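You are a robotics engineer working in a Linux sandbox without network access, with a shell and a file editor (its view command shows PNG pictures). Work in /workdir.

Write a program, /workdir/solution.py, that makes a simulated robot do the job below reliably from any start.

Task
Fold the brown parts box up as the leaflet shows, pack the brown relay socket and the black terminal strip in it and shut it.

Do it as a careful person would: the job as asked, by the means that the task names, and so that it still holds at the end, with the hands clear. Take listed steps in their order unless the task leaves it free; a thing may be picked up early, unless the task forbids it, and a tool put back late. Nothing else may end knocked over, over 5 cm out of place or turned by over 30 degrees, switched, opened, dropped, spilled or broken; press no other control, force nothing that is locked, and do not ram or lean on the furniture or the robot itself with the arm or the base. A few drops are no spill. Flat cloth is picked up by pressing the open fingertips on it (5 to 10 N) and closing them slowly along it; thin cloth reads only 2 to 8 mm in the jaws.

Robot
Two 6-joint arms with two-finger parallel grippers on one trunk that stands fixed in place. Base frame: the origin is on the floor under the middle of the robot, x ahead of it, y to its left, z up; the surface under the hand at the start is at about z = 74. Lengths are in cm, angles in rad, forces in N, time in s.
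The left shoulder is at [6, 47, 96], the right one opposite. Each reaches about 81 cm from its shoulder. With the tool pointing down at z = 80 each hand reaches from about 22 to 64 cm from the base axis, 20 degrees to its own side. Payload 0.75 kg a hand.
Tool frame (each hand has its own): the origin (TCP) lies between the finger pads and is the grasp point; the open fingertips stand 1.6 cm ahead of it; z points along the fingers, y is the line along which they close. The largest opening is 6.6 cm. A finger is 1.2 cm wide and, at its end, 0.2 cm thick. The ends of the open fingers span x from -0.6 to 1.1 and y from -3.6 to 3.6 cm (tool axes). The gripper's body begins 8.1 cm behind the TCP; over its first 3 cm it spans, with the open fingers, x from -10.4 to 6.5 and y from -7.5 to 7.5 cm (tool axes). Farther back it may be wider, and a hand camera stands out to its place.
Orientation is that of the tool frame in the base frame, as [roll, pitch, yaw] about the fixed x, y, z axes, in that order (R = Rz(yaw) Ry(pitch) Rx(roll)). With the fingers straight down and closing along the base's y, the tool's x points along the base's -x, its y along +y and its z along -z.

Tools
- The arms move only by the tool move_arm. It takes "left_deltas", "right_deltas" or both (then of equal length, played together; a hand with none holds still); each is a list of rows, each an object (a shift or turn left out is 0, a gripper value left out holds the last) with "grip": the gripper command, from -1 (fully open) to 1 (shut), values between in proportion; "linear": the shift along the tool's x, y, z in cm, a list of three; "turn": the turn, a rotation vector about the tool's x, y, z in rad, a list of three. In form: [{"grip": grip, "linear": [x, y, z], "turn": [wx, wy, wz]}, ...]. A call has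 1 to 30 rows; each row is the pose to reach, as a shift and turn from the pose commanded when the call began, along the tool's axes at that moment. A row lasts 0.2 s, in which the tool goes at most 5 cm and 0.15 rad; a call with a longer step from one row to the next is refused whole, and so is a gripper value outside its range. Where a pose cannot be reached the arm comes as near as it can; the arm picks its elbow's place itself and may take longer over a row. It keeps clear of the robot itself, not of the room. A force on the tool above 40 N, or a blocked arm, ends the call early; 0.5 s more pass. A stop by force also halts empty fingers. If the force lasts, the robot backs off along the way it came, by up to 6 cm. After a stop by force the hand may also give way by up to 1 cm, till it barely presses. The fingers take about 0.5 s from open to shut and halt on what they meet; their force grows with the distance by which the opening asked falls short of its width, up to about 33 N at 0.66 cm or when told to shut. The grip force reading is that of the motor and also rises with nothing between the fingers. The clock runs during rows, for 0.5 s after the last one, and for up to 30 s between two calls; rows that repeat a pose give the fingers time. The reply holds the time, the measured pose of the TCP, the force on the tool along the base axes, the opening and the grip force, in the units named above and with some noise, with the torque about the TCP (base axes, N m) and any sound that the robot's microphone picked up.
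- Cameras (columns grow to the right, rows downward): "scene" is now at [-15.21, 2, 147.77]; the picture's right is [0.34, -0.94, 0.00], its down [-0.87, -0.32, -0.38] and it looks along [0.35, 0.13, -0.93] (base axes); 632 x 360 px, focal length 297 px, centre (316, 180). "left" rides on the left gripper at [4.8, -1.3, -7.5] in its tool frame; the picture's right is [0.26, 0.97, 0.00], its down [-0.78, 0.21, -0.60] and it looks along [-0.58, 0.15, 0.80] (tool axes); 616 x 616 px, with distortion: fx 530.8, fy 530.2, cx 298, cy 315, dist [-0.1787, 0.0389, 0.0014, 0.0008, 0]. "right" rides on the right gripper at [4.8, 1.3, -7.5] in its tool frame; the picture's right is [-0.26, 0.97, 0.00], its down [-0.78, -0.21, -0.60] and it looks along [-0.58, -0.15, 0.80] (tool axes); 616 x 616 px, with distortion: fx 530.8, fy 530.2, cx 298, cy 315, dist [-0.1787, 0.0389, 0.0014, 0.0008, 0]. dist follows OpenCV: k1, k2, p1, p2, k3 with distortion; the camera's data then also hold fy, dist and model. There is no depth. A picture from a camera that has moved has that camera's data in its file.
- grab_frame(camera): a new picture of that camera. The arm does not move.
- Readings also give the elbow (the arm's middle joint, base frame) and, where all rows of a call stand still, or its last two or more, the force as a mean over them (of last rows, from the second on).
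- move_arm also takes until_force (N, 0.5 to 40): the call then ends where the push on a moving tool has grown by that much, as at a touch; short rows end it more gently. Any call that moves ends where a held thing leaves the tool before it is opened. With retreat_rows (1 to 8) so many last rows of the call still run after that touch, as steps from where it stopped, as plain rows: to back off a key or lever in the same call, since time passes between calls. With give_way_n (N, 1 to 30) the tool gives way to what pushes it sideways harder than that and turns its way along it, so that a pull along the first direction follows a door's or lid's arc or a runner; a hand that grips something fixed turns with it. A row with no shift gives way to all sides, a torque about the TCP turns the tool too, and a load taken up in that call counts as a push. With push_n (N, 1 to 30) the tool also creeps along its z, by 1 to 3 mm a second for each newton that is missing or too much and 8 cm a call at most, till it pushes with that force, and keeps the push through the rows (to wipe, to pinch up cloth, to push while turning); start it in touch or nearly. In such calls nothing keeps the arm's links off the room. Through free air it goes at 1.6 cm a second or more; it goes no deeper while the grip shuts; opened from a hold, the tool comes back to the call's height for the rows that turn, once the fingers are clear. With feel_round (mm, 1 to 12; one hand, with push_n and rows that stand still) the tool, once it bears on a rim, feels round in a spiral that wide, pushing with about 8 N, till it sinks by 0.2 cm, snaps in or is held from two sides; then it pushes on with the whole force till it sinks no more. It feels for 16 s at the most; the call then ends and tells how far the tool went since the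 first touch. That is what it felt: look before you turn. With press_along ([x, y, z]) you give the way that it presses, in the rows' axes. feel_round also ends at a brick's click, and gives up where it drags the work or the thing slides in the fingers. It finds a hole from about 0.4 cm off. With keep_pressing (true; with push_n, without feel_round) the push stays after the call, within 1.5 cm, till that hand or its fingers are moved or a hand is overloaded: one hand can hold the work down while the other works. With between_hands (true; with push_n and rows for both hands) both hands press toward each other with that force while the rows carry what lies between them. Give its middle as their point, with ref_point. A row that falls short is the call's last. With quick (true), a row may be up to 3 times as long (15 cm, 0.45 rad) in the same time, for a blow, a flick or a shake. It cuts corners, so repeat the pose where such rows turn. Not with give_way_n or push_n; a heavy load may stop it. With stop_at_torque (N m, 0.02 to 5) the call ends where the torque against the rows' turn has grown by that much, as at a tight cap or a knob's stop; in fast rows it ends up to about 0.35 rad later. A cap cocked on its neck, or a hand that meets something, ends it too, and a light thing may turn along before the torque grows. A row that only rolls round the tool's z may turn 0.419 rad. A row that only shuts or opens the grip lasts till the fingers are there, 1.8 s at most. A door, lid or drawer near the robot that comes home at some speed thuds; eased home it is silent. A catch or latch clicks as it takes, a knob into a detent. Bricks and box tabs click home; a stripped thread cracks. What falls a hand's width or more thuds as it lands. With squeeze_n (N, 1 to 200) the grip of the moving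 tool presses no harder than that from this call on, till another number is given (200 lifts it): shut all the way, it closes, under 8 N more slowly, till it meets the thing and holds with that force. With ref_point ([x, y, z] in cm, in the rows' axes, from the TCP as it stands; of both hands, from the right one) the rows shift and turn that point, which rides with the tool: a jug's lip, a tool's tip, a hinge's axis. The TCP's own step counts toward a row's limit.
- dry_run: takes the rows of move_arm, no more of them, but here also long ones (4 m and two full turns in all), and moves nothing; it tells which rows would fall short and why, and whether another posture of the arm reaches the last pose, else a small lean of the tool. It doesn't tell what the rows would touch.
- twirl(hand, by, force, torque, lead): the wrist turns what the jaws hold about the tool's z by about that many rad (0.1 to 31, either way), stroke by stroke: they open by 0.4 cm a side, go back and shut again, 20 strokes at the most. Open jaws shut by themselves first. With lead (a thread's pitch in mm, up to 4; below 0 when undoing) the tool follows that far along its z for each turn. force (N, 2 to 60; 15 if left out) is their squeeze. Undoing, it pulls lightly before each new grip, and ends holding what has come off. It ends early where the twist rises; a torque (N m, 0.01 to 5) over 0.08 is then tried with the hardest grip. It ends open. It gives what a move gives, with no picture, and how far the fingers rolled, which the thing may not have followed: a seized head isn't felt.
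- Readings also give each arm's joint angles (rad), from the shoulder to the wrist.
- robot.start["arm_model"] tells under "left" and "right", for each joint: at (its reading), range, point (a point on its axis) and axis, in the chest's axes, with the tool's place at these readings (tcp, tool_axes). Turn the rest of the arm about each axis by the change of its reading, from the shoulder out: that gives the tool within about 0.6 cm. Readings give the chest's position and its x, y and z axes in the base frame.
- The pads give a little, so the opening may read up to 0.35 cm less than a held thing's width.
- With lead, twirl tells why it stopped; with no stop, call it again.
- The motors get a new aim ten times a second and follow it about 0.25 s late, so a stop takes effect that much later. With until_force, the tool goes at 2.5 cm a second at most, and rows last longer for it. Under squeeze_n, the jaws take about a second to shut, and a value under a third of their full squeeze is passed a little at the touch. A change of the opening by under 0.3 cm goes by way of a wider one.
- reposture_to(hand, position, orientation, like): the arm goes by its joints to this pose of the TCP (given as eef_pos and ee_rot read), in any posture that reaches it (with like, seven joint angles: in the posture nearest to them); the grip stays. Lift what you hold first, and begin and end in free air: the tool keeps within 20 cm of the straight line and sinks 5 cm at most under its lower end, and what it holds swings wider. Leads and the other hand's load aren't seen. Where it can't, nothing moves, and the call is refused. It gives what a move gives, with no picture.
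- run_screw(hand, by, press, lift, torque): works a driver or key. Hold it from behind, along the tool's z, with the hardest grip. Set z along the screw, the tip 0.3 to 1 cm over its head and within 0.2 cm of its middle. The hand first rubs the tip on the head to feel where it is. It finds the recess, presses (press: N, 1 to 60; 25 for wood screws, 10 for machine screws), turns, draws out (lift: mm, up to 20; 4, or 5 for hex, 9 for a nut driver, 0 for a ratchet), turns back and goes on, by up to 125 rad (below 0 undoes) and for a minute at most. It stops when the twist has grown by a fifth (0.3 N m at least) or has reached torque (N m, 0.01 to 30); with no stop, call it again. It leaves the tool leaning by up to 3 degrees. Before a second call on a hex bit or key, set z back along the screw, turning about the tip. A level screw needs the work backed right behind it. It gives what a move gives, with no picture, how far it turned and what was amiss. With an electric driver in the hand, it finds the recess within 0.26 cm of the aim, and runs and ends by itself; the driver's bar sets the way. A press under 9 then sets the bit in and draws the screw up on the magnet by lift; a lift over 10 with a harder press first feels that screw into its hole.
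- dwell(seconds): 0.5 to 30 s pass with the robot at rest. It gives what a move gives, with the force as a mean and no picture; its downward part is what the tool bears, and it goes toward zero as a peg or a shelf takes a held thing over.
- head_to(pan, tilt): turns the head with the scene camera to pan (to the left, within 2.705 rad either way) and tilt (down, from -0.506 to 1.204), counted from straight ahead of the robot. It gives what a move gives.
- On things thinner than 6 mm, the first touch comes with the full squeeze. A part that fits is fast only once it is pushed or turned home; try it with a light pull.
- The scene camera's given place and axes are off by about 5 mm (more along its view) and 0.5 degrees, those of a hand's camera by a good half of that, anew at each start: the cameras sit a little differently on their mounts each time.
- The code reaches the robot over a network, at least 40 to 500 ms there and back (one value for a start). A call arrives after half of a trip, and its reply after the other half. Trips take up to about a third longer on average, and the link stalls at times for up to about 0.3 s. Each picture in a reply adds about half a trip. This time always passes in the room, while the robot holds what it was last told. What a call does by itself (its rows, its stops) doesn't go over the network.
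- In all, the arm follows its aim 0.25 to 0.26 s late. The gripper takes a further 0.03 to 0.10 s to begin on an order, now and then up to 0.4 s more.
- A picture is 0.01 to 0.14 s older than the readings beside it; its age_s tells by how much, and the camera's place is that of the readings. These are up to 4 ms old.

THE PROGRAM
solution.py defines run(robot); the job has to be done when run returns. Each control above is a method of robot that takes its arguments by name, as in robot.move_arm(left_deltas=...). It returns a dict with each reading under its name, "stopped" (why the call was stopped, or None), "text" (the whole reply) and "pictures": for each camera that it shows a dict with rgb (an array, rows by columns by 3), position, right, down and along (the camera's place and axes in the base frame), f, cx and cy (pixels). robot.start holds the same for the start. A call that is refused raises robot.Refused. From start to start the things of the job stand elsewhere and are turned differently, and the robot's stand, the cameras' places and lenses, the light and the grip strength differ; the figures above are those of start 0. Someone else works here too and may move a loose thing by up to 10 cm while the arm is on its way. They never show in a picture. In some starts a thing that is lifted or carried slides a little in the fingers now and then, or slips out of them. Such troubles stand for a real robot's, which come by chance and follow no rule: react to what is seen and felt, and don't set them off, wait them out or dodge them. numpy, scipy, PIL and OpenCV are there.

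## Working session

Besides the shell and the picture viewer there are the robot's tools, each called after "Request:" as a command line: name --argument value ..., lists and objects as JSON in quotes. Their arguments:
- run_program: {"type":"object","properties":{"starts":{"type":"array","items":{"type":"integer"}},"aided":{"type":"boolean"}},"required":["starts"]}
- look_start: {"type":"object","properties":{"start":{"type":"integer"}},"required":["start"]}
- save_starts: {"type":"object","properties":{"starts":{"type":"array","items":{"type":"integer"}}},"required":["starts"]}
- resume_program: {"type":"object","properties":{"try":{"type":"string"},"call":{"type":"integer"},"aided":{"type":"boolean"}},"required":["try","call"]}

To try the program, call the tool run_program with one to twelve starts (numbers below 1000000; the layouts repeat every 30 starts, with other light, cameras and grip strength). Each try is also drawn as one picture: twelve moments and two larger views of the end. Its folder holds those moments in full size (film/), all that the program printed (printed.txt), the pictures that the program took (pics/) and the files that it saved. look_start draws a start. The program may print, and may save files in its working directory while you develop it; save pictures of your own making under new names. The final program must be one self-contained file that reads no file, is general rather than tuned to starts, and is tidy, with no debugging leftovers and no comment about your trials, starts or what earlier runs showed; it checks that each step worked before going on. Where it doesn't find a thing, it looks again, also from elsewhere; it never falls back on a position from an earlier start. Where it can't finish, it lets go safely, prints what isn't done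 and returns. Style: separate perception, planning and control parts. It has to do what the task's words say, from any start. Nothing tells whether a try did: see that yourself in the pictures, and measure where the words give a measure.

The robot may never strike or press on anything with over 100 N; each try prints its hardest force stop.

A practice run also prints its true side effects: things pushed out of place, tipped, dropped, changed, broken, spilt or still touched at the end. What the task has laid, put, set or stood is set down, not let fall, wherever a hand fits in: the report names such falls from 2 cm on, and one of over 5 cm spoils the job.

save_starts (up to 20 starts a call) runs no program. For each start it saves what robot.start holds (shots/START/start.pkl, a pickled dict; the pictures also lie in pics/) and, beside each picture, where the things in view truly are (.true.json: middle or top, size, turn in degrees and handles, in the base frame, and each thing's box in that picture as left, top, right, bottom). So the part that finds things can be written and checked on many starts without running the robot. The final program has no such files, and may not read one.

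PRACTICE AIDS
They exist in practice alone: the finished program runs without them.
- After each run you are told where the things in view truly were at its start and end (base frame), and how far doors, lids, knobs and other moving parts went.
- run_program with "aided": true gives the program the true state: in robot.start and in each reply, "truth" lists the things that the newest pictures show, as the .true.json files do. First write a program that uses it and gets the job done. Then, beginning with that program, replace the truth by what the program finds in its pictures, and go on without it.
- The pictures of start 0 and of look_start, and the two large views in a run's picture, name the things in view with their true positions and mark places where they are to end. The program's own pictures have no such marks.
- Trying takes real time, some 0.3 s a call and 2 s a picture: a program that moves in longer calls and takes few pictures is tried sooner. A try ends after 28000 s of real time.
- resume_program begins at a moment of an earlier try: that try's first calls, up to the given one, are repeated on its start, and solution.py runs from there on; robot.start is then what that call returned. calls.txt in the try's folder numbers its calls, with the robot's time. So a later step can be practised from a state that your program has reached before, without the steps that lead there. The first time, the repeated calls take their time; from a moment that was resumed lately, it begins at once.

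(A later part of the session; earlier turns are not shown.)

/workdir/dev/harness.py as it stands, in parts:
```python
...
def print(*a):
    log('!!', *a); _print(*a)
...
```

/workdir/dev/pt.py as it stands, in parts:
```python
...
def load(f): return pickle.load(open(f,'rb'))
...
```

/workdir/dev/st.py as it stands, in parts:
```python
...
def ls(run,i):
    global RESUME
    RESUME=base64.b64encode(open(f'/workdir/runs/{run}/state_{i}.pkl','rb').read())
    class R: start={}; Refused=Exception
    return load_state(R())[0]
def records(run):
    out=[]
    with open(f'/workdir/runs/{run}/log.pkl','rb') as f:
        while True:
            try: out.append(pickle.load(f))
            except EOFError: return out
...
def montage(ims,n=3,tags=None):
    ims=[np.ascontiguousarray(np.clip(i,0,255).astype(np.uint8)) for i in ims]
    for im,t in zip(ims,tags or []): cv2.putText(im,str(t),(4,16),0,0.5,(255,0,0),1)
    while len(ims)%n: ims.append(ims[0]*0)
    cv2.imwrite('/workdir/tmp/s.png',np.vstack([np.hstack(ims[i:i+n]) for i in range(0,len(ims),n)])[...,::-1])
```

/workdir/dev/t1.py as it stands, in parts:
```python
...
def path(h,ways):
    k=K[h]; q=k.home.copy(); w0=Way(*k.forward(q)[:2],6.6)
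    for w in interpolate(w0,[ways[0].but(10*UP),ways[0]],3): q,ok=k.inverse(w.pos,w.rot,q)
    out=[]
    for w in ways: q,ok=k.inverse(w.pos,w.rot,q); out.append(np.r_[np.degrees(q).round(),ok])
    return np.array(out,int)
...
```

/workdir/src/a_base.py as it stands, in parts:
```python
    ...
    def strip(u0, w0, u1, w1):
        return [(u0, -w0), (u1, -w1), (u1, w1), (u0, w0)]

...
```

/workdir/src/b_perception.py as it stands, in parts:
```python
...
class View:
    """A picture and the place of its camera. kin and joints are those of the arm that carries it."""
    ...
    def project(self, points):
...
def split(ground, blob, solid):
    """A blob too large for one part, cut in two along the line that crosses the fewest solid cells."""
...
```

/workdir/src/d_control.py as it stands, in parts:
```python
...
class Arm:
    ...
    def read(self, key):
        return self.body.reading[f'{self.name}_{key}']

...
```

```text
truly, at the end (base frame, cm): brown relay socket middle [39.0, -8.7, 75.2], turned -89.0 degrees; order board middle [48.8, 27.2, 74.5], turned -8.0 degrees; brown parts box lid middle [35.7, -10.1, 79.3], turned to 94.7 degrees (shut 90.0, open 0.0); brown parts box right side middle [26.6, -9.4, 76.9], turned to 89.7 degrees (shut 90.0, open 0.0)
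truly, parts that move: brown parts box right side turns from 90 (shut) to 0 (open) degrees: -0 at the start, -0 to 157.7 on the way, 89.7 at the end; brown parts box right back ear turns from 90 (shut) to 0 (open) degrees: 0 at the start, -34.5 to 150.9 on the way, 89.5 at the end; brown parts box back wall turns from 90 (shut) to 0 (open) degrees: -0 at the start, -1.7 to 90.5 on the way, 87.9 at the end; brown parts box right front ear turns from 90 (shut) to 0 (open) degrees: -0 at the start, -67.9 to 149.3 on the way, 89.6 at the end; brown parts box front wall turns from 90 (shut) to 0 (open) degrees: -0 at the start, -0.9 to 90.5 on the way, 89.5 at the end; brown parts box wall top turns from 90 (shut) to 0 (open) degrees: -0 at the start, -0.2 to 97.4 on the way, 92.5 at the end; brown parts box inner wall turns from 90 (shut) to 0 (open) degrees: -0 at the start, -0 to 109.5 on the way, 87.1 at the end; brown parts box left side turns from 90 (shut) to 0 (open) degrees: -0 at the start, -0 to 159.1 on the way, 89.7 at the end
raising a side: it has sprung flat again
shutting the lid: the flap does not go in
shutting the lid: the flap does not go in
DONE

start 39: the program ran to its end; ended at 905 s after 513 calls; force stops 0; side effects: none; picture: runs/062_start39/film.png
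truly, at the start (base frame, cm): brown parts box middle [39.1, -10.1, 74.1], turned -178.0 degrees; brown relay socket middle [35.8, 28.0, 75.9], turned 42.0 degrees; brown parts box inside top [39.1, -10.3, 74.3], turned -178.0 degrees; black terminal strip middle [41.9, 19.5, 75.9], turned 117.0 degrees; brown parts box right side middle [27.2, -10.5, 74.1], turned to -0.0 degrees (shut 90.0, open 0.0); brown parts box right back ear middle [27.6, -20.8, 74.1], turned to 0.0 degrees (shut 90.0, open 0.0); brown parts box back wall middle [39.5, -20.5, 74.1], turned to -0.0 degrees (shut 90.0, open 0.0); brown parts box right front ear middle [26.9, -0.3, 74.1], turned to -0.0 degrees (shut 90.0, open 0.0); brown parts box front wall middle [38.7, 0.3, 74.1], turned to -0.0 degrees (shut 90.0, open 0.0); order board middle [39.2, 23.6, 74.5], turned 37.0 degrees; brown parts box wall top middle [38.6, 3.4, 74.1], turned to -0.0 degrees (shut 90.0, open 0.0); brown parts box left side middle [51.0, -9.6, 74.1], turned to -0.0 degrees (shut 90.0, open 0.0); brown parts box right lid wing middle [29.1, -31.1, 74.1], turned to 0.0 degrees (shut 90.0, open 0.0); brown parts box lid middle [39.9, -30.4, 74.1], turned to 0.0 degrees (shut 90.0, open 0.0); brown parts box left back ear middle [51.4, -19.9, 74.1], turned to 0.0 degrees (shut 90.0, open 0.0); brown parts box inner wall middle [38.5, 6.5, 74.1], turned to -0.0 degrees (shut 90.0, open 0.0)
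truly, at the end (base frame, cm): brown relay socket middle [39.2, -9.4, 75.2], turned 1.0 degrees; order board middle [39.2, 23.6, 74.5], turned 37.0 degrees; brown parts box lid middle [35.7, -10.2, 79.3], turned to 94.6 degrees (shut 90.0, open 0.0); brown parts box right side middle [26.5, -9.8, 76.9], turned to 89.8 degrees (shut 90.0, open 0.0); folded blue t-shirt middle [40.2, 79.9, 76.9], turned -179.0 degrees
truly, parts that move: brown parts box right side turns from 90 (shut) to 0 (open) degrees: -0 at the start, -0 to 158.5 on the way, 89.8 at the end; brown parts box right back ear turns from 90 (shut) to 0 (open) degrees: 0 at the start, -64.1 to 151.1 on the way, 89.5 at the end; brown parts box back wall turns from 90 (shut) to 0 (open) degrees: -0 at the start, -0.7 to 90.5 on the way, 87.8 at the end; brown parts box right front ear turns from 90 (shut) to 0 (open) degrees: -0 at the start, -70.6 to 150 on the way, 89.6 at the end; brown parts box front wall turns from 90 (shut) to 0 (open) degrees: -0 at the start, -1.2 to 90.5 on the way, 89.5 at the end; brown parts box wall top turns from 90 (shut) to 0 (open) degrees: -0 at the start, -0.2 to 97.6 on the way, 93 at the end; brown parts box left side turns from 90 (shut) to 0 (open) degrees: -0 at the start, -0 to 158.4 on the way, 89.7 at the end; brown parts box right lid wing turns from 90 (shut) to 0 (open) degrees: 0 at the start, 0 to 154.6 on the way, 92.1 at the end
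raising a side: it has sprung flat again
shutting the lid: the flap does not go in
shutting the lid: the flap does not go in
DONE

start 40: the program ran to its end; ended at 861 s after 477 calls; force stops 0; side effects: none; picture: runs/062_start40/film.png
truly, at the start (base frame, cm): brown parts box middle [34.9, 1.8, 74.1], turned 165.0 degrees; brown relay socket middle [41.7, 29.0, 75.9], turned 106.0 degrees; brown parts box inside top [34.9, 1.7, 74.3], turned 165.0 degrees; black terminal strip middle [52.0, 30.7, 75.9], turned -179.0 degrees; brown parts box right side middle [23.4, 4.8, 74.1], turned to -0.0 degrees (shut 90.0, open 0.0); brown parts box back wall middle [32.3, -8.3, 74.1], turned to -0.0 degrees (shut 90.0, open 0.0); brown parts box right back ear middle [20.8, -5.1, 74.1], turned to 0.0 degrees (shut 90.0, open 0.0); brown parts box front wall middle [37.5, 11.9, 74.1], turned to -0.0 degrees (shut 90.0, open 0.0); brown parts box right front ear middle [26.0, 14.8, 74.1], turned to -0.0 degrees (shut 90.0, open 0.0); brown parts box lid middle [29.8, -17.8, 74.1], turned to 0.0 degrees (shut 90.0, open 0.0); brown parts box right lid wing middle [19.3, -15.5, 74.1], turned to 0.0 degrees (shut 90.0, open 0.0); brown parts box left side middle [46.5, -1.1, 74.1], turned to -0.0 degrees (shut 90.0, open 0.0); brown parts box wall top middle [38.3, 14.9, 74.1], turned to -0.0 degrees (shut 90.0, open 0.0); brown parts box left back ear middle [43.9, -11.1, 74.1], turned to 0.0 degrees (shut 90.0, open 0.0); brown parts box inner wall middle [39.1, 17.9, 74.1], turned to -0.0 degrees (shut 90.0, open 0.0); brown parts box left front ear middle [49.0, 8.8, 74.1], turned to -0.0 degrees (shut 90.0, open 0.0)
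truly, at the end (base frame, cm): brown parts box middle [35.9, -7.9, 74.1], turned 180.0 degrees; brown relay socket middle [32.5, -8.1, 75.2], turned 0.0 degrees; brown parts box inside top [35.9, -8.1, 74.3], turned 180.0 degrees; black terminal strip middle [39.3, -7.9, 75.2], turned 89.0 degrees; brown parts box lid flap middle [35.9, -18.8, 93.9], turned to 57.7 degrees (shut 90.0, open 0.0); brown parts box lid middle [35.9, -19.9, 85.4], turned to 35.8 degrees (shut 90.0, open 0.0); brown parts box right lid wing middle [27.2, -17.8, 85.9], turned to 91.7 degrees (shut 90.0, open 0.0); order board middle [47.1, 30.0, 74.5], turned 101.0 degrees; brown parts box left lid wing middle [44.5, -17.9, 85.9], turned to 92.6 degrees (shut 90.0, open 0.0); brown parts box back wall middle [35.9, -17.4, 76.2], turned to 48.6 degrees (shut 90.0, open 0.0); brown parts box right back ear middle [29.7, -15.4, 76.9], turned to 86.9 degrees (shut 90.0, open 0.0); brown parts box left back ear middle [42.1, -15.4, 76.9], turned to 86.7 degrees (shut 90.0, open 0.0)
truly, parts that move: brown parts box right side turns from 90 (shut) to 0 (open) degrees: -0 at the start, -0 to 158.6 on the way, 89.8 at the end; brown parts box back wall turns from 90 (shut) to 0 (open) degrees: -0 at the start, -1.6 to 90.5 on the way, 48.6 at the end; brown parts box right back ear turns from 90 (shut) to 0 (open) degrees: 0 at the start, -34.1 to 150.6 on the way, 86.9 at the end; brown parts box front wall turns from 90 (shut) to 0 (open) degrees: -0 at the start, -1.9 to 90.7 on the way, 89.5 at the end; brown parts box right front ear turns from 90 (shut) to 0 (open) degrees: -0 at the start, -70.7 to 146.7 on the way, 89.6 at the end; brown parts box lid turns from 90 (shut) to 0 (open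) degrees: 0 at the start, -0.4 to 63.5 on the way, 35.8 at the end; brown parts box right lid wing turns from 90 (shut) to 0 (open) degrees: 0 at the start, -0.1 to 153.5 on the way, 91.7 at the end; brown parts box left side turns from 90 (shut) to 0 (open) degrees: -0 at the start, -0 to 158.2 on the way, 89.6 at the end
shutting the lid: INJECTED
shutting the lid: the flap does not go in
shutting the lid: the flap does not go in
Not done from 14 shutting the lid

start 42: the program ran to its end; ended at 883 s after 457 calls; force stops 0; side effects: none; picture: runs/062_start42/film.png
truly, at the start (base frame, cm): brown parts box middle [29.9, 0.1, 74.1], turned 147.0 degrees; brown relay socket middle [40.0, 25.8, 75.9], turned 126.0 degrees; brown parts box inside top [29.8, -0.1, 74.3], turned 147.0 degrees; black terminal strip middle [49.1, 31.0, 75.9], turned -159.0 degrees; brown parts box left side middle [39.9, -6.5, 74.1], turned to -0.0 degrees (shut 90.0, open 0.0); brown parts box left back ear middle [34.2, -15.0, 74.1], turned to 0.0 degrees (shut 90.0, open 0.0); brown parts box back wall middle [24.2, -8.6, 74.1], turned to -0.0 degrees (shut 90.0, open 0.0); brown parts box left front ear middle [45.5, 2.1, 74.1], turned to -0.0 degrees (shut 90.0, open 0.0); brown parts box front wall middle [35.7, 8.8, 74.1], turned to -0.0 degrees (shut 90.0, open 0.0); brown parts box wall top middle [37.3, 11.4, 74.1], turned to -0.0 degrees (shut 90.0, open 0.0); order board middle [44.7, 28.7, 74.5], turned 121.0 degrees; brown parts box right side middle [20.0, 6.6, 74.1], turned to -0.0 degrees (shut 90.0, open 0.0); brown parts box inner wall middle [39.0, 13.9, 74.1], turned to -0.0 degrees (shut 90.0, open 0.0); box leaflet middle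 [62.8, -7.6, 87.3], turned -92.0 degrees; brown parts box left lid wing middle [27.6, -23.1, 74.1], turned to 0.0 degrees (shut 90.0, open 0.0); brown parts box lid middle [18.7, -16.9, 74.1], turned to -0.0 degrees (shut 90.0, open 0.0)
truly, at the end (base frame, cm): brown parts box middle [34.7, -7.3, 74.1], turned 177.0 degrees; brown relay socket middle [31.3, -7.0, 75.2], turned -2.0 degrees; brown parts box inside top [34.7, -7.4, 74.3], turned 177.0 degrees; black terminal strip middle [38.2, -7.4, 75.2], turned 89.0 degrees; brown parts box lid flap middle [34.2, -18.0, 93.8], turned to 61.8 degrees (shut 90.0, open 0.0); brown parts box lid middle [34.1, -19.2, 85.4], turned to 35.8 degrees (shut 90.0, open 0.0); brown parts box right lid wing middle [25.6, -16.8, 85.9], turned to 90.9 degrees (shut 90.0, open 0.0); order board middle [44.7, 28.7, 74.5], turned 121.0 degrees; brown parts box left lid wing middle [42.8, -17.6, 85.9], turned to 92.3 degrees (shut 90.0, open 0.0); brown parts box back wall middle [34.3, -16.7, 76.2], turned to 48.6 degrees (shut 90.0, open 0.0); brown parts box right back ear middle [28.1, -14.5, 76.9], turned to 86.9 degrees (shut 90.0, open 0.0); brown parts box left back ear middle [40.6, -15.0, 76.9], turned to 86.8 degrees (shut 90.0, open 0.0)
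truly, parts that move: brown parts box left side turns from 90 (shut) to 0 (open) degrees: -0 at the start, -0 to 158.8 on the way, 89.6 at the end; brown parts box left back ear turns from 90 (shut) to 0 (open) degrees: 0 at the start, -66.8 to 150.9 on the way, 86.8 at the end; brown parts box back wall turns from 90 (shut) to 0 (open) degrees: -0 at the start, -1.6 to 90.5 on the way, 48.6 at the end; brown parts box left front ear turns from 90 (shut) to 0 (open) degrees: -0 at the start, -71.4 to 154.8 on the way, 89.6 at the end; brown parts box front wall turns from 90 (shut) to 0 (open) degrees: -0 at the start, -1.1 to 90.5 on the way, 89.5 at the end; brown parts box wall top turns from 90 (shut) to 0 (open) degrees: -0 at the start, -0.3 to 97.2 on the way, 93.6 at the end; brown parts box right side turns from 90 (shut) to 0 (open) degrees: -0 at the start, -0 to 158.5 on the way, 89.7 at the end; brown parts box inner wall turns from 90 (shut) to 0 (open) degrees: -0 at the start, -0 to 109.7 on the way, 85.7 at the end
shutting the lid: INJECTED
shutting the lid: the flap does not go in
shutting the lid: the flap does not go in
Not done from 14 shutting the lid

start 43: the program ran to its end; ended at 800 s after 394 calls; force stops 0; side effects: none; picture: runs/062_start43/film.png
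truly, at the start (base frame, cm): brown parts box middle [39.7, -21.1, 74.1], turned 174.0 degrees; brown relay socket middle [43.7, 13.7, 75.9], turned -137.0 degrees; brown parts box inside top [39.7, -21.3, 74.3], turned 174.0 degrees; black terminal strip middle [37.4, 22.1, 75.9], turned -62.0 degrees; order board middle [40.3, 18.0, 74.5], turned -142.0 degrees; brown parts box front wall middle [40.9, -10.7, 74.1], turned to -0.0 degrees (shut 90.0, open 0.0); brown parts box right side middle [27.9, -19.8, 74.1], turned to -0.0 degrees (shut 90.0, open 0.0); brown parts box wall top middle [41.2, -7.7, 74.1], turned to -0.0 degrees (shut 90.0, open 0.0); brown parts box right front ear middle [29.0, -9.6, 74.1], turned to -0.0 degrees (shut 90.0, open 0.0); brown parts box inner wall middle [41.6, -4.6, 74.1], turned to -0.0 degrees (shut 90.0, open 0.0); brown parts box back wall middle [38.5, -31.5, 74.1], turned to -0.0 degrees (shut 90.0, open 0.0); brown parts box left side middle [51.6, -22.4, 74.1], turned to -0.0 degrees (shut 90.0, open 0.0); brown parts box right back ear middle [26.7, -29.9, 74.1], turned to 0.0 degrees (shut 90.0, open 0.0); brown parts box left front ear middle [52.7, -12.2, 74.1], turned to -0.0 degrees (shut 90.0, open 0.0); brown parts box left back ear middle [50.4, -32.6, 74.1], turned to 0.0 degrees (shut 90.0, open 0.0); brown parts box lid middle [37.4, -41.3, 74.1], turned to 0.0 degrees (shut 90.0, open 0.0)
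truly, at the end (base frame, cm): brown parts box middle [34.8, -9.7, 74.1], turned -178.0 degrees; black terminal strip middle [38.1, -9.5, 75.2], turned -84.0 degrees; order board middle [40.3, 18.0, 74.5], turned -142.0 degrees; folded blue t-shirt middle [50.2, 69.9, 76.9], turned -179.0 degrees; brown parts box lid middle [34.9, -10.4, 79.3], turned to 94.5 degrees (shut 90.0, open 0.0); brown parts box right side middle [25.7, -10.0, 76.9], turned to 89.8 degrees (shut 90.0, open 0.0); folded blue t-shirt middle [50.6, 69.3, 74.9], turned 179.0 degrees
truly, parts that move: brown parts box front wall turns from 90 (shut) to 0 (open) degrees: -0 at the start, -0.4 to 90.5 on the way, 89.5 at the end; brown parts box right side turns from 90 (shut) to 0 (open) degrees: -0 at the start, -0 to 158 on the way, 89.8 at the end; brown parts box wall top turns from 90 (shut) to 0 (open) degrees: -0 at the start, -0.2 to 97.2 on the way, 93.4 at the end; brown parts box right front ear turns from 90 (shut) to 0 (open) degrees: -0 at the start, -68.8 to 146.9 on the way, 89.6 at the end; brown parts box inner wall turns from 90 (shut) to 0 (open) degrees: -0 at the start, -0 to 108.7 on the way, 85.9 at the end; brown parts box back wall turns from 90 (shut) to 0 (open) degrees: -0 at the start, -0.9 to 90.5 on the way, 88.2 at the end; brown parts box left side turns from 90 (shut) to 0 (open) degrees: -0 at the start, -0 to 158.5 on the way, 89.7 at the end; brown parts box right back ear turns from 90 (shut) to 0 (open) degrees: 0 at the start, -63.2 to 150.6 on the way, 89.5 at the end
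shutting the lid: INJECTED
DONE

start 45: the program ran to its end; ended at 632 s after 335 calls; force stops 0; side effects: none; picture: runs/062_start45/film.png
truly, at the start (base frame, cm): brown parts box middle [34.1, -15.2, 74.1], turned 163.0 degrees; brown relay socket middle [32.3, 22.8, 75.9], turned -154.0 degrees; brown parts box inside top [34.0, -15.4, 74.3], turned 163.0 degrees; black terminal strip middle [28.8, 32.7, 75.9], turned -79.0 degrees; brown parts box front wall middle [37.1, -5.2, 74.1], turned to -0.0 degrees (shut 90.0, open 0.0); brown parts box wall top middle [38.0, -2.3, 74.1], turned to -0.0 degrees (shut 90.0, open 0.0); brown parts box right side middle [22.7, -11.8, 74.1], turned to -0.0 degrees (shut 90.0, open 0.0); brown parts box right front ear middle [25.7, -2.0, 74.1], turned to -0.0 degrees (shut 90.0, open 0.0); brown parts box inner wall middle [38.9, 0.6, 74.1], turned to -0.0 degrees (shut 90.0, open 0.0); brown parts box back wall middle [31.0, -25.2, 74.1], turned to -0.0 degrees (shut 90.0, open 0.0); brown parts box left side middle [45.5, -18.7, 74.1], turned to -0.0 degrees (shut 90.0, open 0.0); brown parts box left front ear middle [48.4, -8.9, 74.1], turned to -0.0 degrees (shut 90.0, open 0.0); order board middle [30.3, 28.0, 74.5], turned -159.0 degrees; box leaflet middle [61.2, -15.5, 87.3], turned -89.0 degrees; brown parts box left back ear middle [42.5, -28.5, 74.1], turned to 0.0 degrees (shut 90.0, open 0.0); brown parts box lid middle [28.2, -34.7, 74.1], turned to 0.0 degrees (shut 90.0, open 0.0)
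truly, at the end (base frame, cm): brown parts box middle [34.3, -9.3, 74.1], turned -180.0 degrees; brown relay socket middle [32.3, 22.8, 75.9], turned -154.0 degrees; brown parts box inside top [34.3, -9.5, 74.3], turned -180.0 degrees; black terminal strip middle [28.8, 32.7, 75.9], turned -79.0 degrees; brown parts box lid flap middle [34.3, -37.1, 82.4], turned to 1.2 degrees (shut 90.0, open 0.0); brown parts box right lid wing middle [23.5, -29.1, 78.1], turned to 1.1 degrees (shut 90.0, open 0.0); brown parts box lid middle [34.3, -28.8, 77.9], turned to 24.6 degrees (shut 90.0, open 0.0); order board middle [30.3, 28.0, 74.5], turned -159.0 degrees; brown parts box left lid wing middle [45.1, -29.1, 78.0], turned to 0.0 degrees (shut 90.0, open 0.0); brown parts box right back ear middle [28.1, -17.1, 76.9], turned to 81.6 degrees (shut 90.0, open 0.0); brown parts box back wall middle [34.3, -19.7, 74.3], turned to 3.5 degrees (shut 90.0, open 0.0); brown parts box left back ear middle [40.5, -17.0, 76.9], turned to 83.4 degrees (shut 90.0, open 0.0); brown parts box right side middle [25.2, -9.3, 76.9], turned to 89.7 degrees (shut 90.0, open 0.0); folded blue t-shirt middle [40.2, 79.9, 76.9], turned -179.0 degrees
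truly, parts that move: brown parts box front wall turns from 90 (shut) to 0 (open) degrees: -0 at the start, -0.7 to 90.5 on the way, 89.5 at the end; brown parts box wall top turns from 90 (shut) to 0 (open) degrees: -0 at the start, -0.2 to 97.7 on the way, 94.5 at the end; brown parts box right side turns from 90 (shut) to 0 (open) degrees: -0 at the start, -0 to 157.8 on the way, 89.7 at the end; brown parts box right front ear turns from 90 (shut) to 0 (open) degrees: -0 at the start, -68.3 to 149.3 on the way, 89.6 at the end; brown parts box inner wall turns from 90 (shut) to 0 (open) degrees: -0 at the start, -0 to 109.8 on the way, 84.7 at the end; brown parts box back wall turns from 90 (shut) to 0 (open) degrees: -0 at the start, -1.2 to 5.3 on the way, 3.5 at the end; brown parts box left side turns from 90 (shut) to 0 (open) degrees: -0 at the start, -0 to 158.5 on the way, 90.3 at the end; brown parts box left front ear turns from 90 (shut) to 0 (open) degrees: -0 at the start, -70.3 to 155.9 on the way, 89.6 at the end
Not done from 8 raising the back wall
```

```bash
cd /workdir
for s in 36 32 37 35; do f=runs/062_start$s; echo == $f; sed -n '/== 14/,$p' $f/log.txt | grep -v "confirm\|review\|bring" | sed 's/ wN.*//' | cut -c1-110 | sed -n '6,21p'; grep " tuck_flap<shut l" $f/moves.txt | head -3 | cut -c1-140; done
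```

```text
== runs/062_start36
#337 t760 lower_lid<shut (35.2+0.47,-11.9-0.24,92-1.0) ba90+2 li59-2 fl52-2
   probe#339 l e[-0. -0. -0.] F[-3.4, 4.9, 0.4] (35.2,-11.7,92,t0) ba90 li58 fl52
   probe#341 r e[0.1 0.  0.3] F[-1.4, -4.8, 6.6] (35.2,-11.5,92,t0) ba90 li55 fl100
   probe#343 r e[0.3 0.1 0.8] F[-3.1, -8.1, 14.0] (35.5,-10.9,92,t0) ba90 li63 fl100
   probe#345 r e[0.4 0.1 1. ] F[-5.5, -10.0, 20.9] (35.5,-10.9,92,t0) ba90 li63 fl100
#346 t771 tuck_flap<tuck_flap (35.5+0.47,-10.9-0.25,92-0.7) ba90+2 li63-2
   probe#348 r e[0.5 0.1 1. ] F[-4.1, -8.6, 23.1] (35.6,-10.8,92,t0) ba90 li63 fl100
#349 t774 tuck_flap<tuck_flap (35.6+0.41,-10.8-0.24,92-0.7) ba90+1 li63-1
   probe#351 r e[0.5 0.2 1. ] F[-4.1, -7.0, 23.6] (35.6,-10.8,92,t0) ba90 li63 fl100
#352 t777 tuck_flap<tuck_flap (35.6+0.39,-10.8-0.20,92-0.4) ba90+1 li63-1
   probe#354 r e[0.5 0.2 1. ] F[-1.6, -7.0, 27.6] (35.6,-10.7,92,t0) ba90 li64 fl100
#355 t779 tuck_flap<tuck_flap (35.6+0.44,-10.7-0.33,92-0.9) ba90+2 li64-2
   probe#357 r e[0.5 0.2 1. ] F[-1.0, -5.9, 29.0] (35.6,-10.7,92,t0) ba90 li64 fl100
#358 t782 tuck_flap<tuck_flap (35.6+0.44,-10.7-0.28,92-0.5) ba90+2 li64-2
!! shutting the lid: the flap does not go in
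#366 t795 shut (35.1+0.45,-9.8-0.05,90-1.0) ba49-2 li36+2 fl57+0
== runs/062_start32
   probe#333 r e[ 0.1 -0.1 -0. ] F[-0.7, -2.3, -2.3] (35.2,-9.9,90,t0) ba90 li60 fl53
#334 t798 lower_lid<shut (35.2+0.56,-9.9+0.16,90+0.1) ba90+1 li59+0 fl53+3
   probe#336 l e[-0.1 -0.  -0.1] F[-3.7, 4.4, 1.0] (35.2,-9.7,90,t0) ba90 li58 fl53
   probe#338 r e[0.1 0.2 0.5] F[-2.6, -5.6, 8.7] (35.3,-9.2,90,t0) ba90 li52 fl104
   probe#340 r e[0.3 0.2 0.9] F[-4.3, -8.1, 15.8] (35.5,-8.8,90,t0) ba90 li64 fl103
   probe#342 r e[0.3 0.2 1. ] F[-6.8, -11.7, 23.2] (35.5,-8.7,90,t0) ba90 li64 fl103
#343 t811 tuck_flap<tuck_flap (35.5+0.58,-8.7+0.16,90+0.4) ba90+2 li64-1
   probe#345 r e[0.4 0.3 1. ] F[-4.0, -8.0, 23.0] (35.6,-8.6,90,t0) ba90 li64 fl103
#346 t814 tuck_flap<tuck_flap (35.6+0.49,-8.6+0.09,90+0.2) ba90+2 li64-1
   probe#348 r e[0.4 0.3 1. ] F[-3.2, -6.7, 25.3] (35.6,-8.6,90,t0) ba90 li64 fl103
#349 t818 tuck_flap<tuck_flap (35.6+0.47,-8.6+0.18,90+0.5) ba90+1 li64-1
   probe#351 r e[0.4 0.4 1. ] F[-4.0, -6.8, 30.0] (35.6,-8.6,90,t0) ba90 li64 fl103
#352 t821 tuck_flap<tuck_flap (35.6+0.51,-8.5+0.15,90+0.8) ba90+1 li64-1
   probe#354 r e[0.5 0.4 1. ] F[-1.3, -6.1, 32.0] (35.6,-8.5,90,t0) ba90 li64 fl103
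#355 t824 tuck_flap<tuck_flap (35.6+0.52,-8.5+0.20,90+0.7) ba90+1 li64-0
!! shutting the lid: the flap does not go in
== runs/062_start37
   probe#348 r e[ 0.1 -0.1 -0. ] F[0.4, -1.9, 0.2] (36.6,-9.3,87,t0) ba90 li59 fl50
   probe#350 r e[ 0. -0. -0.] F[-0.3, -3.2, -1.9] (36.6,-9.3,87,t0) ba90 li59 fl50
#351 t703 lower_lid<shut (36.6-0.23,-9.3+0.09,87+0.4) ba90+1 li59-0 fl50-0
   probe#353 l e[-0.1  0.  -0. ] F[-3.3, 4.4, 0.8] (36.5,-8.9,87,t0) ba90 li56 fl50
   probe#355 r e[-0.   0.4  0.4] F[-0.3, -5.3, 3.6] (36.6,-8.6,87,t0) ba90 li52 fl102
   probe#357 r e[0.2 0.3 0.8] F[-4.6, -8.5, 15.8] (36.8,-8.3,87,t0) ba90 li64 fl99
   probe#359 r e[0.2 0.3 1. ] F[-7.4, -10.8, 24.2] (36.8,-8.3,87,t0) ba90 li64 fl99
#360 t712 tuck_flap<tuck_flap (36.8-0.26,-8.3+0.24,87+0.2) ba90+1 li64+0
   probe#362 r e[0.3 0.3 1. ] F[-7.8, -11.0, 26.8] (36.8,-8.2,87,t0) ba90 li64 fl99
#363 t714 tuck_flap<tuck_flap (36.8-0.26,-8.2+0.24,87+0.7) ba90+0 li64-0
   probe#365 r e[0.3 0.4 0.9] F[-6.4, -10.8, 30.7] (36.8,-8.2,87,t0) ba90 li64 fl99
#366 t716 tuck_flap<tuck_flap (36.8-0.22,-8.2+0.31,87+0.7) ba90-0 li64+0
   probe#368 r e[0.4 0.3 0.9] F[-4.1, -9.0, 32.5] (36.9,-8.1,87,t0) ba90 li64 fl99
#369 t718 tuck_flap<tuck_flap (36.9-0.31,-8.1+0.19,87+0.2) ba90-0 li64+1
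   probe#371 r e[0.4 0.4 0.9] F[-3.8, -9.5, 34.4] (36.9,-8.1,87,t0) ba90 li64 fl99
#372 t719 tuck_flap<tuck_flap (36.9-0.26,-8.1+0.15,87-0.0) ba90+1 li64+0
== runs/062_start35
   probe#328 r e[ 0.1 -0.1 -0. ] F[-2.0, -3.2, 2.9] (35.6,-9.7,90,t0) ba90 li60 fl53
#329 t712 lower_lid<shut (35.6+0.29,-9.7+0.05,90+0.5) ba90+1 li60-1 fl53-1
   probe#331 l e[-0.1 -0.  -0. ] F[-2.4, 3.6, -0.5] (35.6,-9.5,90,t0) ba90 li60 fl53
   probe#333 r e[0.  0.1 0.1] F[-2.3, -5.6, 7.6] (35.6,-9.4,90,t0) ba90 li58 fl106
   probe#335 r e[0.2 0.2 0.7] F[-3.4, -6.3, 12.7] (35.7,-8.6,91,t0) ba90 li66 fl107
   probe#337 r e[0.2 0.3 0.5] F[-1.7, -3.7, 13.8] (35.7,-8.6,91,t0) ba90 li71 fl113
#338 t722 tuck_flap<tuck_flap (35.7+0.27,-8.6+0.06,91+0.5) ba90+0 li71+0 fl113-13
   probe#340 r e[ 0.   0.  -0.4] F[0.6, -2.5, 7.7] (35.5,-8.9,91,t0) ba87 li85 fl111
#341 t725 tuck_flap<tuck_flap (35.5+0.22,-8.9-0.15,91+0.6) ba87+4 li85-3 fl111-11
   probe#343 r e[-0.3 -0.2 -0.6] F[-2.0, -3.8, 3.2] (35.3,-9.2,91,t0) ba88 li90 fl90
   probe#345 r e[-0.2 -0.1 -0.3] F[-4.1, -3.3, 8.7] (35.3,-9.2,91,t0) ba90 li93 fl87
   probe#347 l e[-0.2 -0.1  0. ] F[-2.5, 2.4, 2.1] (35.3,-9.2,91,t0) ba90 li93 fl87
   probe#349 l e[-0.3 -0.  -0.4] F[0.2, -0.2, 9.2] (35.3,-9.2,91,t0) ba90 li93 fl87
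   probe#351 l e[-0.3 -0.1 -0. ] F[-2.7, 4.7, 16.2] (35.3,-9.2,91,t0) ba89 li94 fl86
   probe#354 r e[-0.1 -0.1 -0.3] F[1.6, 1.9, -2.0] (35.4,-9.2,91,t0) ba88 li95 fl85
#358 t762 press_lid<shut (35.4+0.27,-9.2-0.17,91+0.3) ba88+3 li95-9 fl85-7
```

```bash
cd /workdir && sed -n '/== 7 /,$p' runs/062_start45/log.txt | cut -c1-170; grep "raise_back" runs/062_start45/moves.txt | head -22 | cut -c1-150
```

```text
== 7 rolling the inner wall over call 209 t386
#215 t398 confirm<roll_inner+l (29.9+0.86,-9.8+0.10,91-0.1) fr36+1
  >>[219] close_wall<roll_inner stopped in row 4 (left hand): the held thing left the tool; the commanded pose is now the measured one
  >>[223] close_wall<roll_inner stopped in row 1 (left hand): the held thing left the tool; the commanded pose is now the measured one
  >>[231] close_wall<roll_inner heard: click, click
#241 t442 roll_inner+l (29.5+0.88,-10.0+0.17,91+0.2) fr90-0 to80+10 in99-9
== 8 raising the back wall call 241 t442
#245 t448 confirm<take (29.4+0.94,-10.2+0.13,91-0.2) to80+10 in99-9 eNb82+8
#250 t453 raise_back (34.7+1.06,-10.4+0.09,90-0.2) to81+9 in100-10 eNb82+8
#257 t465 confirm<hold_wall (34.7+0.98,-10.0+0.08,90+0.7) to81+9 in98-8 eNb82+8
#264 t487 raise_back (34.7+0.94,-10.0+0.09,90-0.1) ba3+1 li23-0
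#267 t493 confirm<take (34.6+0.99,-9.9+0.11,90+0.1) 
#273 t498 raise_back (34.5+1.12,-10.3-0.05,90-0.7) 
#280 t510 confirm<hold_wall (34.5+0.89,-10.2+0.11,90-0.5) eNb82+8
#287 t532 raise_back (34.5+0.90,-10.2+0.08,90-0.4) ba2+0 li25+0 eNb82+8
#290 t538 confirm<take (34.4+0.99,-10.1+0.11,90-0.3) eNb82+8
#295 t543 raise_back (34.5+0.94,-10.2+0.06,90-0.0) eNb82+8
#302 t555 confirm<hold_wall (34.5+1.01,-10.0+0.04,90+0.3) eNb82+8
#309 t577 raise_back (34.5+0.95,-10.0+0.07,90-0.2) ba3+1 li24-0 eNb82+8
#312 t583 confirm<take (34.5+0.94,-10.0+0.13,90-0.1) eNb82+8
#316 t586 raise_back (34.6+0.99,-10.2+0.15,90+0.1) eNb82+8
#323 t599 confirm<hold_wall (34.7+0.90,-10.1+0.09,90-0.1) eNb82+8
#330 t620 raise_back (34.6+1.00,-10.1+0.08,90-0.2) ba2+1 li25-0 eNb82+8
!! Not done from 8 raising the back wall
242 clear<raise_back r tip[ 30.6 -14.2  83.6] e[-0.06  0.05  0.13] r[ 0.3 -0.3 -0. ] F[0.2, -0.1, -2.0] g0.78 f0.2
243 clear<raise_back r tip[ 25.6 -47.   98.3] e[-0.1   0.02 -0.08] r[-0.1  0.  -0.3] F[2.8, 0.8, 1.2] g6.58 f0.0
244 take<raise_back l tip[28.8 -2.5 83.4] e[ 0.1   0.06 -0.08] r[0.1 0.  0. ] F[1.1, -1.2, 1.1] g3.0 f0.0
246 take<raise_back l tip[28.8 -2.6 76.4] e[ 0.04  0.18 -0.07] r[ 0.2 -0.1  0.3] F[0.0, 0.0, 0.7] g3.0 f0.0
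247 take<raise_back l tip[28.7 -2.5 76.1] e[-0.03  0.21 -0.36] r[0.3 0.1 0.2] F[0.1, -0.9, 2.9] g0.83 f23.9
248 take<raise_back l tip[34.1 -2.5 76.5] e[ 0.06  0.21 -0.02] r[0.2 0.1 0.3] F[-3.4, 6.0, -0.4] g0.84 f23.8
249 take<raise_back l tip[34.1 -2.7 76.5] e[ 0.09 -0.07 -0.04] r[-0.3 -0.  -0.1] F[-1.5, 3.2, 1.0] g0.84 f23.9
251 raise_back r tip[ 38.2 -44.   77.9] e[ 0.05 -0.14  0.02] r[ 0.  -0.3  0. ] F[-2.2, 0.6, 2.3] g6.58 f0.1
252 raise_back l tip[33.7 -2.2 76.2] e[-0.28  0.07 -0.29] r[ 0.4  0.2 -0.2] F[2.8, -5.8, -3.0] g0.83 f23.3
253 raise_back r tip[ 38.1 -37.8  77.9] e[-0.07  0.03 -0.01] r[-0.   0.4 -0. ] F[2.7, -1.6, -3.2] g6.58 f0.0
254 raise_back l tip[34.  -2.5 76.4] e[ 0.04  0.16 -0.07] r[-0.1 -0.   0.1] F[-1.8, 6.6, 0.1] g0.83 f23.9
255 let_go<raise_back l tip[34.  -2.7 83.6] e[-0.04 -0.04  0.13] r[ 0.1 -0.1  0. ] F[-0.4, 1.0, -2.5] g3.02 f0.1
256 hold_wall<raise_back l tip[32.7 -3.2 85.7] e[-0.09  0.13 -0.25] r[ 0.4  0.1 -0.3] F[3.0, -2.1, -1.5] g0.0 f16.3
258 hold_wall<raise_back l tip[32.6 -3.3 80.6] e[0.01 0.02 0.04] r[ 0.1  0.1 -0.1] F[-2.0, 2.1, 1.9] g0.0 f16.8
259 hold_wall<raise_back l tip[32.7 -3.4 79.8] e[ 0.06 -0.06 -0.1 ] r[ 0.5 -0.7 -0.3] F[-0.3, 0.6, 14.0] g0.0 f16.4
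261 raise_back r tip[37.9 -2.1 88.1] e[-0.15 -0.1  -0.26] r[-0.4  0.5 -0.1] F[-0.8, -2.1, 0.5] g3.56 f0.0
263 raise_back r tip[ 38.4 -27.3  99.4] e[ 0.03 -0.06  0.03] r[-0.  -0.2 -0.3] F[0.7, 1.4, -1.4] g4.99 f0.0
265 raise_back l tip[32.6 -3.4 88.9] e[ 0.03 -0.02 -0.03] r[-0.  -0.   0.3] F[1.3, 0.3, -2.0] g0.0 f17.1
266 take<raise_back l tip[34.2 -2.6 83.5] e[0.03 0.03 0.02] r[-0.3  0.1  0.1] F[-2.1, 6.7, 0.3] g3.0 f0.0
268 take<raise_back l tip[34.  -2.3 76.4] e[-0.04  0.15 -0.08] r[0.1 0.2 0.1] F[0.7, -0.3, 1.8] g3.0 f0.0
269 take<raise_back l tip[34.  -2.2 76.2] e[-0.06  0.28 -0.34] r[0.4 0.3 0.2] F[0.2, 1.2, 4.0] g0.87 f24.0
270 take<raise_back l tip[34.1 -2.5 76.3] e[ 0.09  0.17 -0.22] r[0.3 0.1 0.3] F[-2.2, 6.9, -0.2] g0.87 f24.4
```

```bash
cd /workdir && python3 - <<'E'
import sys; sys.path.insert(0,'dev')
from st import *
out=[]
for d in sorted(glob.glob('runs/05[2-9]_*')+glob.glob('runs/06*_*')):
    if not os.path.exists(d+'/state_8.pkl'): continue
    run=d[5:]; R=[r for r in records(run) if r['kind']=='look' and r['true']]
    n8=pickle.load(open(d+'/state_8.pkl','rb'))[2]; n6=pickle.load(open(d+'/state_6.pkl','rb'))[2]
    a=[r for r in R if r['n']<=n6][-1]['true'][3]; L=[r for r in R if r['n']>n8 and 'raise_back' in r['where']]
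    if not L: continue
    b=L[0]['true'][3]; c=L[-1]['true'][3]
    out.append((min(b['ear',1,-1],b['ear',-1,-1]),f"{run:12s} after ears {a['ear',1,-1]:.0f} {a['ear',-1,-1]:.0f} | before {b['ear',1,-1]:.1f} {b['ear',-1,-1]:.1f} sides {b['side',1]:.1f} {b['side',-1]:.1f} | after ba {c['back']:.0f} li {c['lid']:.0f} fl {c['flap']:.0f} tries {len(L)//2}"))
out.sort()
for _,l in out[:26]: print(l)
print(len(out)); print(np.percentile([o[0] for o in out],[0,10,25,50,75,90,100]))
E
```

```text
062_start45  after ears 82 84 | before 81.7 83.5 sides 90.0 91.3 | after ba 2 li 25 fl 1 tries 4
061_start30  after ears 83 88 | before 82.7 88.2 sides 90.5 91.3 | after ba -1 li 32 fl 1 tries 1
057_start18  after ears 83 83 | before 82.8 83.1 sides 90.0 91.3 | after ba 0 li 31 fl 1 tries 1
061_start38  after ears 83 84 | before 82.9 83.9 sides 90.0 91.4 | after ba 3 li 30 fl -1 tries 1
056_start28  after ears 83 84 | before 83.0 84.1 sides 90.0 91.3 | after ba 46 li 31 fl 2 tries 1
061_start55  after ears 84 83 | before 83.9 83.0 sides 90.0 91.4 | after ba 0 li 30 fl -1 tries 1
052_start24  after ears 84 84 | before 83.2 83.5 sides 90.4 91.3 | after ba 46 li 31 fl 0 tries 1
055_start16  after ears 84 84 | before 83.2 83.2 sides 90.0 91.3 | after ba 46 li 31 fl -1 tries 1
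062_start40  after ears 84 84 | before 83.2 83.9 sides 90.3 91.3 | after ba 46 li 30 fl 2 tries 1
056_start23  after ears 83 84 | before 83.3 83.4 sides 90.1 91.2 | after ba 46 li 30 fl -1 tries 1
061_start51  after ears 84 85 | before 83.3 84.9 sides 90.3 91.3 | after ba 46 li 31 fl 2 tries 1
062_start42  after ears 84 84 | before 83.3 84.1 sides 90.0 91.2 | after ba 46 li 30 fl 2 tries 1
054_start29  after ears 84 85 | before 83.4 84.7 sides 90.0 91.3 | after ba -0 li 30 fl 2 tries 1
055_start8   after ears 84 84 | before 83.4 83.4 sides 90.1 91.3 | after ba 46 li 30 fl -1 tries 1
061_start46  after ears 84 85 | before 83.5 84.6 sides 90.2 91.2 | after ba 47 li 31 fl 1 tries 1
054_start21  after ears 84 84 | before 83.6 83.8 sides 90.0 91.3 | after ba 46 li 31 fl 2 tries 1
055_start14  after ears 84 84 | before 83.7 83.6 sides 90.2 91.3 | after ba -1 li 31 fl 1 tries 1
062_start34  after ears 84 87 | before 83.7 86.5 sides 90.3 91.3 | after ba -0 li 31 fl 0 tries 1
062_start37  after ears 84 87 | before 83.7 86.6 sides 90.1 91.3 | after ba 46 li 30 fl 2 tries 1
062_start43  after ears 84 84 | before 83.9 83.7 sides 90.0 91.4 | after ba -0 li 31 fl 0 tries 1
055_start21  after ears 85 84 | before 84.5 83.8 sides 90.2 91.3 | after ba 46 li 31 fl 2 tries 1
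062_start39  after ears 84 86 | before 83.8 85.6 sides 90.0 91.3 | after ba -0 li 31 fl 2 tries 1
062_start41  after ears 84 87 | before 83.9 86.3 sides 90.1 91.4 | after ba 46 li 31 fl 2 tries 1
056_start13  after ears 85 86 | before 85.2 84.0 sides 90.1 91.3 | after ba 46 li 31 fl -1 tries 1
056_start26  after ears 86 84 | before 85.8 84.0 sides 90.0 91.1 | after ba -0 li 31 fl 2 tries 1
057_start27  after ears 84 87 | before 84.0 86.6 sides 90.3 91.3 | after ba 46 li 31 fl 2 tries 1
61
[81.7 83.2 83.6 84.5 85.  85.9 87.3]
```

```bash
cd /workdir && for s in 36 32 37 35 43; do f=runs/062_start$s; echo == $f;  grep "tuck_flap.* l " $f/moves.txt | sed 's/tuck_flap<[a-z_]* //' | head -8 | cut -c1-140; done; python3 - <<'E'
import sys; sys.path.insert(0,'dev')
from st import *
from PIL import Image
ims=[];tags=[]
for run in ('062_start32','062_start37','062_start35'):
    job=ls(run,14)
    R=[r for r in records(run) if r['kind']=='look' and 'tuck' in r['where']]
    r=R[0]
    calls=open(f'runs/{run}/calls.txt').read()
    fs=sorted(glob.glob(f'/workdir/runs/{run}/pics/*_scene.png'),key=lambda x:int(os.path.basename(x).split('_')[0]))
    # probes add pictures: index by counting grab_frame scene calls
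    L=[l for l in calls.split('\n') if l.strip()]
    if run=='062_start32': print(L[340:345])
E
```

```text
== runs/062_start36
338 l tip[35.5 -1.7 82.3] e[-0.02 -0.01 -0.  ] r[-0.1  0.   0.1] F[-3.4, 4.9, 0.4] g0.01 f22.9
340 l tip[35.9 -5.4 79.9] e[ 0.31  0.35 -0.26] r[0.2 0.1 1. ] F[-2.8, 9.0, -1.4] g0.01 f23.7
342 l tip[35.6 -5.2 79.4] e[ 0.03  0.31 -0.76] r[ 0.8  0.2 -0.1] F[3.5, -2.0, 0.8] g0.01 f23.5
390 l tip[35.4 -2.  82.3] e[-0.01 -0.02  0.04] r[-0.3  0.2  0.3] F[-2.8, 4.7, 1.1] g0.0 f23.1
392 l tip[35.7 -6.  80.2] e[0.2  0.06 0.02] r[ 0.1 -0.   0.4] F[-1.9, 7.9, -0.8] g0.0 f23.3
394 l tip[35.4 -5.5 79.4] e[-0.12  0.27 -0.79] r[0.6 0.4 0.2] F[3.5, -0.8, -0.3] g0.0 f23.4
== runs/062_start32
335 l tip[35.6  0.7 82.2] e[-0.13 -0.02 -0.08] r[-0.4  0.2  0.3] F[-3.7, 4.4, 1.0] g0.0 f17.1
337 l tip[35.8 -3.2 79.8] e[ 0.08  0.19 -0.42] r[0.2 0.4 0.3] F[-3.5, 8.3, -1.0] g0.0 f16.0
339 l tip[35.7 -2.8 79.4] e[-0.04  0.24 -0.77] r[ 0.8  0.2 -0. ] F[4.4, -1.8, 0.1] g0.0 f16.5
388 l tip[35.5  0.2 82.1] e[-0.06 -0.22 -0.13] r[-0.3  0.3 -0. ] F[-3.1, 4.5, 0.2] g0.0 f17.0
390 l tip[35.7 -3.8 80.1] e[-0.01 -0.08 -0.12] r[-0.3  0.1  0.3] F[-3.6, 7.9, 0.3] g0.0 f17.4
392 l tip[35.5 -3.2 79.4] e[-0.15  0.18 -0.75] r[ 0.7  0.3 -0.1] F[4.2, -1.1, -7.0] g0.0 f17.5
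== runs/062_start37
352 l tip[36.7  1.3 82.3] e[-0.12  0.04 -0.01] r[-0.4  0.2  0.3] F[-3.3, 4.4, 0.8] g0.01 f25.9
354 l tip[36.8 -2.6 80. ] e[ 0.1   0.24 -0.24] r[-0.   0.3  0.4] F[-2.9, 8.4, -1.2] g0.01 f25.2
356 l tip[36.6 -2.3 79.5] e[-0.06  0.3  -0.68] r[0.4 0.1 0.1] F[2.7, -0.8, 0.1] g0.01 f26.1
407 l tip[35.6  0.4 82.1] e[-0.11  0.04 -0.16] r[-0.3  0.4  0.4] F[-3.1, 4.6, 1.8] g0.0 f23.3
409 l tip[35.7 -3.6 80. ] e[ 0.04  0.15 -0.21] r[0.1 0.2 0.4] F[-3.6, 9.1, -1.0] g0.0 f22.9
411 l tip[35.5 -3.2 79.5] e[-0.19  0.23 -0.73] r[ 0.7  0.6 -0.3] F[4.4, -1.3, -6.6] g0.0 f23.5
465 l tip[35.7  0.5 82.2] e[-0.04  0.03 -0.12] r[-0.1  0.3  0.2] F[-3.4, 5.2, -0.1] g0.0 f23.2
467 l tip[35.9 -3.6 80.2] e[ 0.09  0.04 -0.04] r[-0.1  0.1  0.5] F[-3.2, 8.2, -0.1] g0.0 f23.6
== runs/062_start35
330 l tip[35.7  0.8 82.3] e[-0.11 -0.02 -0.01] r[-0.2  0.1  0.3] F[-2.4, 3.6, -0.5] g0.0 f25.9
332 l tip[36.  -3.1 80.1] e[ 0.15  0.15 -0.15] r[-0.   0.1  0.3] F[-2.4, 7.4, -0.8] g0.0 f25.8
334 l tip[35.7 -2.6 79.4] e[-0.11  0.34 -0.75] r[ 0.9  0.1 -0.1] F[2.7, -1.3, 0.5] g0.0 f25.6
== runs/062_start43
319 l tip[35.9  0.9 82.3] e[ 0.03 -0.07 -0.01] r[-0.2  0.1  0.2] F[-2.0, 3.6, 0.2] g0.0 f11.6
321 l tip[36.3 -2.7 79.9] e[ 0.27  0.36 -0.33] r[0.1 0.4 0.6] F[-3.3, 8.5, -1.0] g0.0 f11.7
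323 l tip[35.9 -2.9 79.8] e[-0.15  0.1  -0.4 ] r[0.2 0.2 0. ] F[3.3, -3.1, -3.4] g0.0 f11.7
360 l tip[35.5  0.4 82.2] e[ 0.02  0.03 -0.05] r[-0.2  0.3  0.1] F[-2.4, 3.7, 1.4] g0.01 f15.6
362 l tip[35.7 -3.8 80.3] e[ 0.12 -0.03  0.07] r[-0.4 -0.   0.6] F[-2.8, 7.8, -0.2] g0.01 f15.7
364 l tip[35.2 -3.3 79.4] e[-0.38  0.18 -0.76] r[ 1.   0.3 -0.4] F[3.1, -1.5, -7.0] g0.01 f15.5
['341 811.3 s move_arm', '342 811.7 s grab_frame', '343 812.3 s grab_frame', '344 814.5 s move_arm', '345 814.9 s grab_frame']
```

View /workdir/start0/pics/000_left.png

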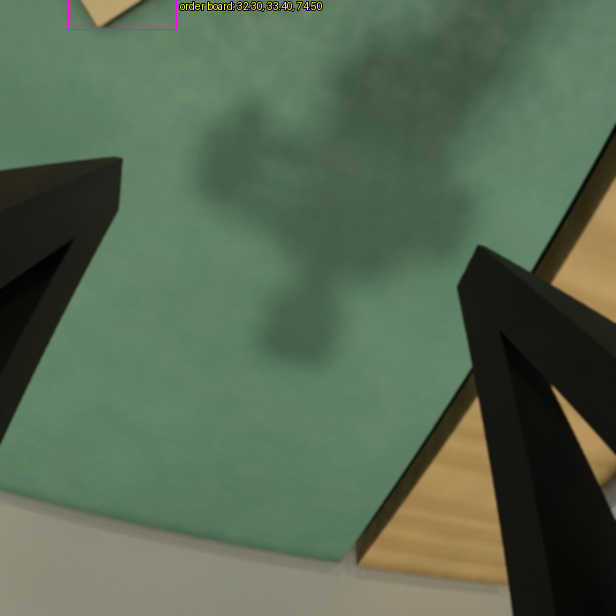

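```bash
cd /workdir && python3 - <<'E'
import sys; sys.path.insert(0,'dev')
from st import *
from PIL import Image
ims=[];tags=[]
for run,ns in (('062_start32',(338,343)),('062_start35',(333,338))):
    calls=[l.split() for l in open(f'runs/{run}/calls.txt') if l.strip() and l[0].isdigit()]
    fs=sorted(glob.glob(f'/workdir/runs/{run}/pics/*_scene.png'),key=lambda x:int(os.path.basename(x).split('_')[0]))
    idx={}; k=1
    for c in calls:
        k+=1 if c[-1] in('grab_frame',) else 0
    r=[r for r in records(run) if r['kind']=='look' and 'tuck' in r['where']][0]
    # find by time
    for n in ns:
        t=float([c for c in calls if int(c[0])==n][0][1])
        best=min(fs,key=lambda f:abs(json.load(open(f[:-4]+'.json')).get('t',0)-t))
        if n==ns[0]: print(json.load(open(best[:-4]+'.json')).keys(),best,len(fs),calls[-1])
E
```

```text
dict_keys(['position', 'right', 'down', 'along', 'f', 'cx', 'cy', 'age_s']) /workdir/runs/062_start32/pics/000_scene.png 87 ['416', '949.2', 's', 'grab_frame']
dict_keys(['position', 'right', 'down', 'along', 'f', 'cx', 'cy', 'age_s']) /workdir/runs/062_start35/pics/000_scene.png 63 ['358', '761.7', 's', 'grab_frame']
```

```bash
cd /workdir && cat >> dev/st.py <<'E'
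def pic_of(run,n):
    "picture taken by grab_frame call n"
    from PIL import Image
    grabs=[int(l.split()[0]) for l in open(f'/workdir/runs/{run}/calls.txt') if l.strip().endswith('grab_frame')]
    fs=sorted([f for f in glob.glob(f'/workdir/runs/{run}/pics/*.png') if not os.path.basename(f).startswith('000_')],key=lambda x:int(os.path.basename(x).split('_')[0]))
    assert len(fs)==len(grabs),(len(fs),len(grabs)); f=fs[grabs.index(n)]
    pic=json.load(open(f[:-4]+'.json')); pic['rgb']=np.array(Image.open(f).convert('RGB')); return pic
def crop(run,n,point,hw=(45,60),k=5):
    pic=pic_of(run,n); c=View('scene',pic,np.ones(3,np.float32)).project(np.array([point],float))[0].astype(int)
    im=(255*(pic['rgb']/255.)**0.6)[c[1]-hw[0]:c[1]+hw[0],c[0]-hw[1]:c[0]+hw[1]]
    return cv2.resize(im,None,fx=k,fy=k,interpolation=cv2.INTER_CUBIC)
E
python3 - <<'E'
import sys; sys.path.insert(0,'/workdir/dev')
from st import *
L=[('062_start32',338),('062_start32',343),('062_start35',333),('062_start35',338)]
montage([crop(r,n,(35,-4,81)) for r,n in L],2,L)
E
```

```text
(no output)
```

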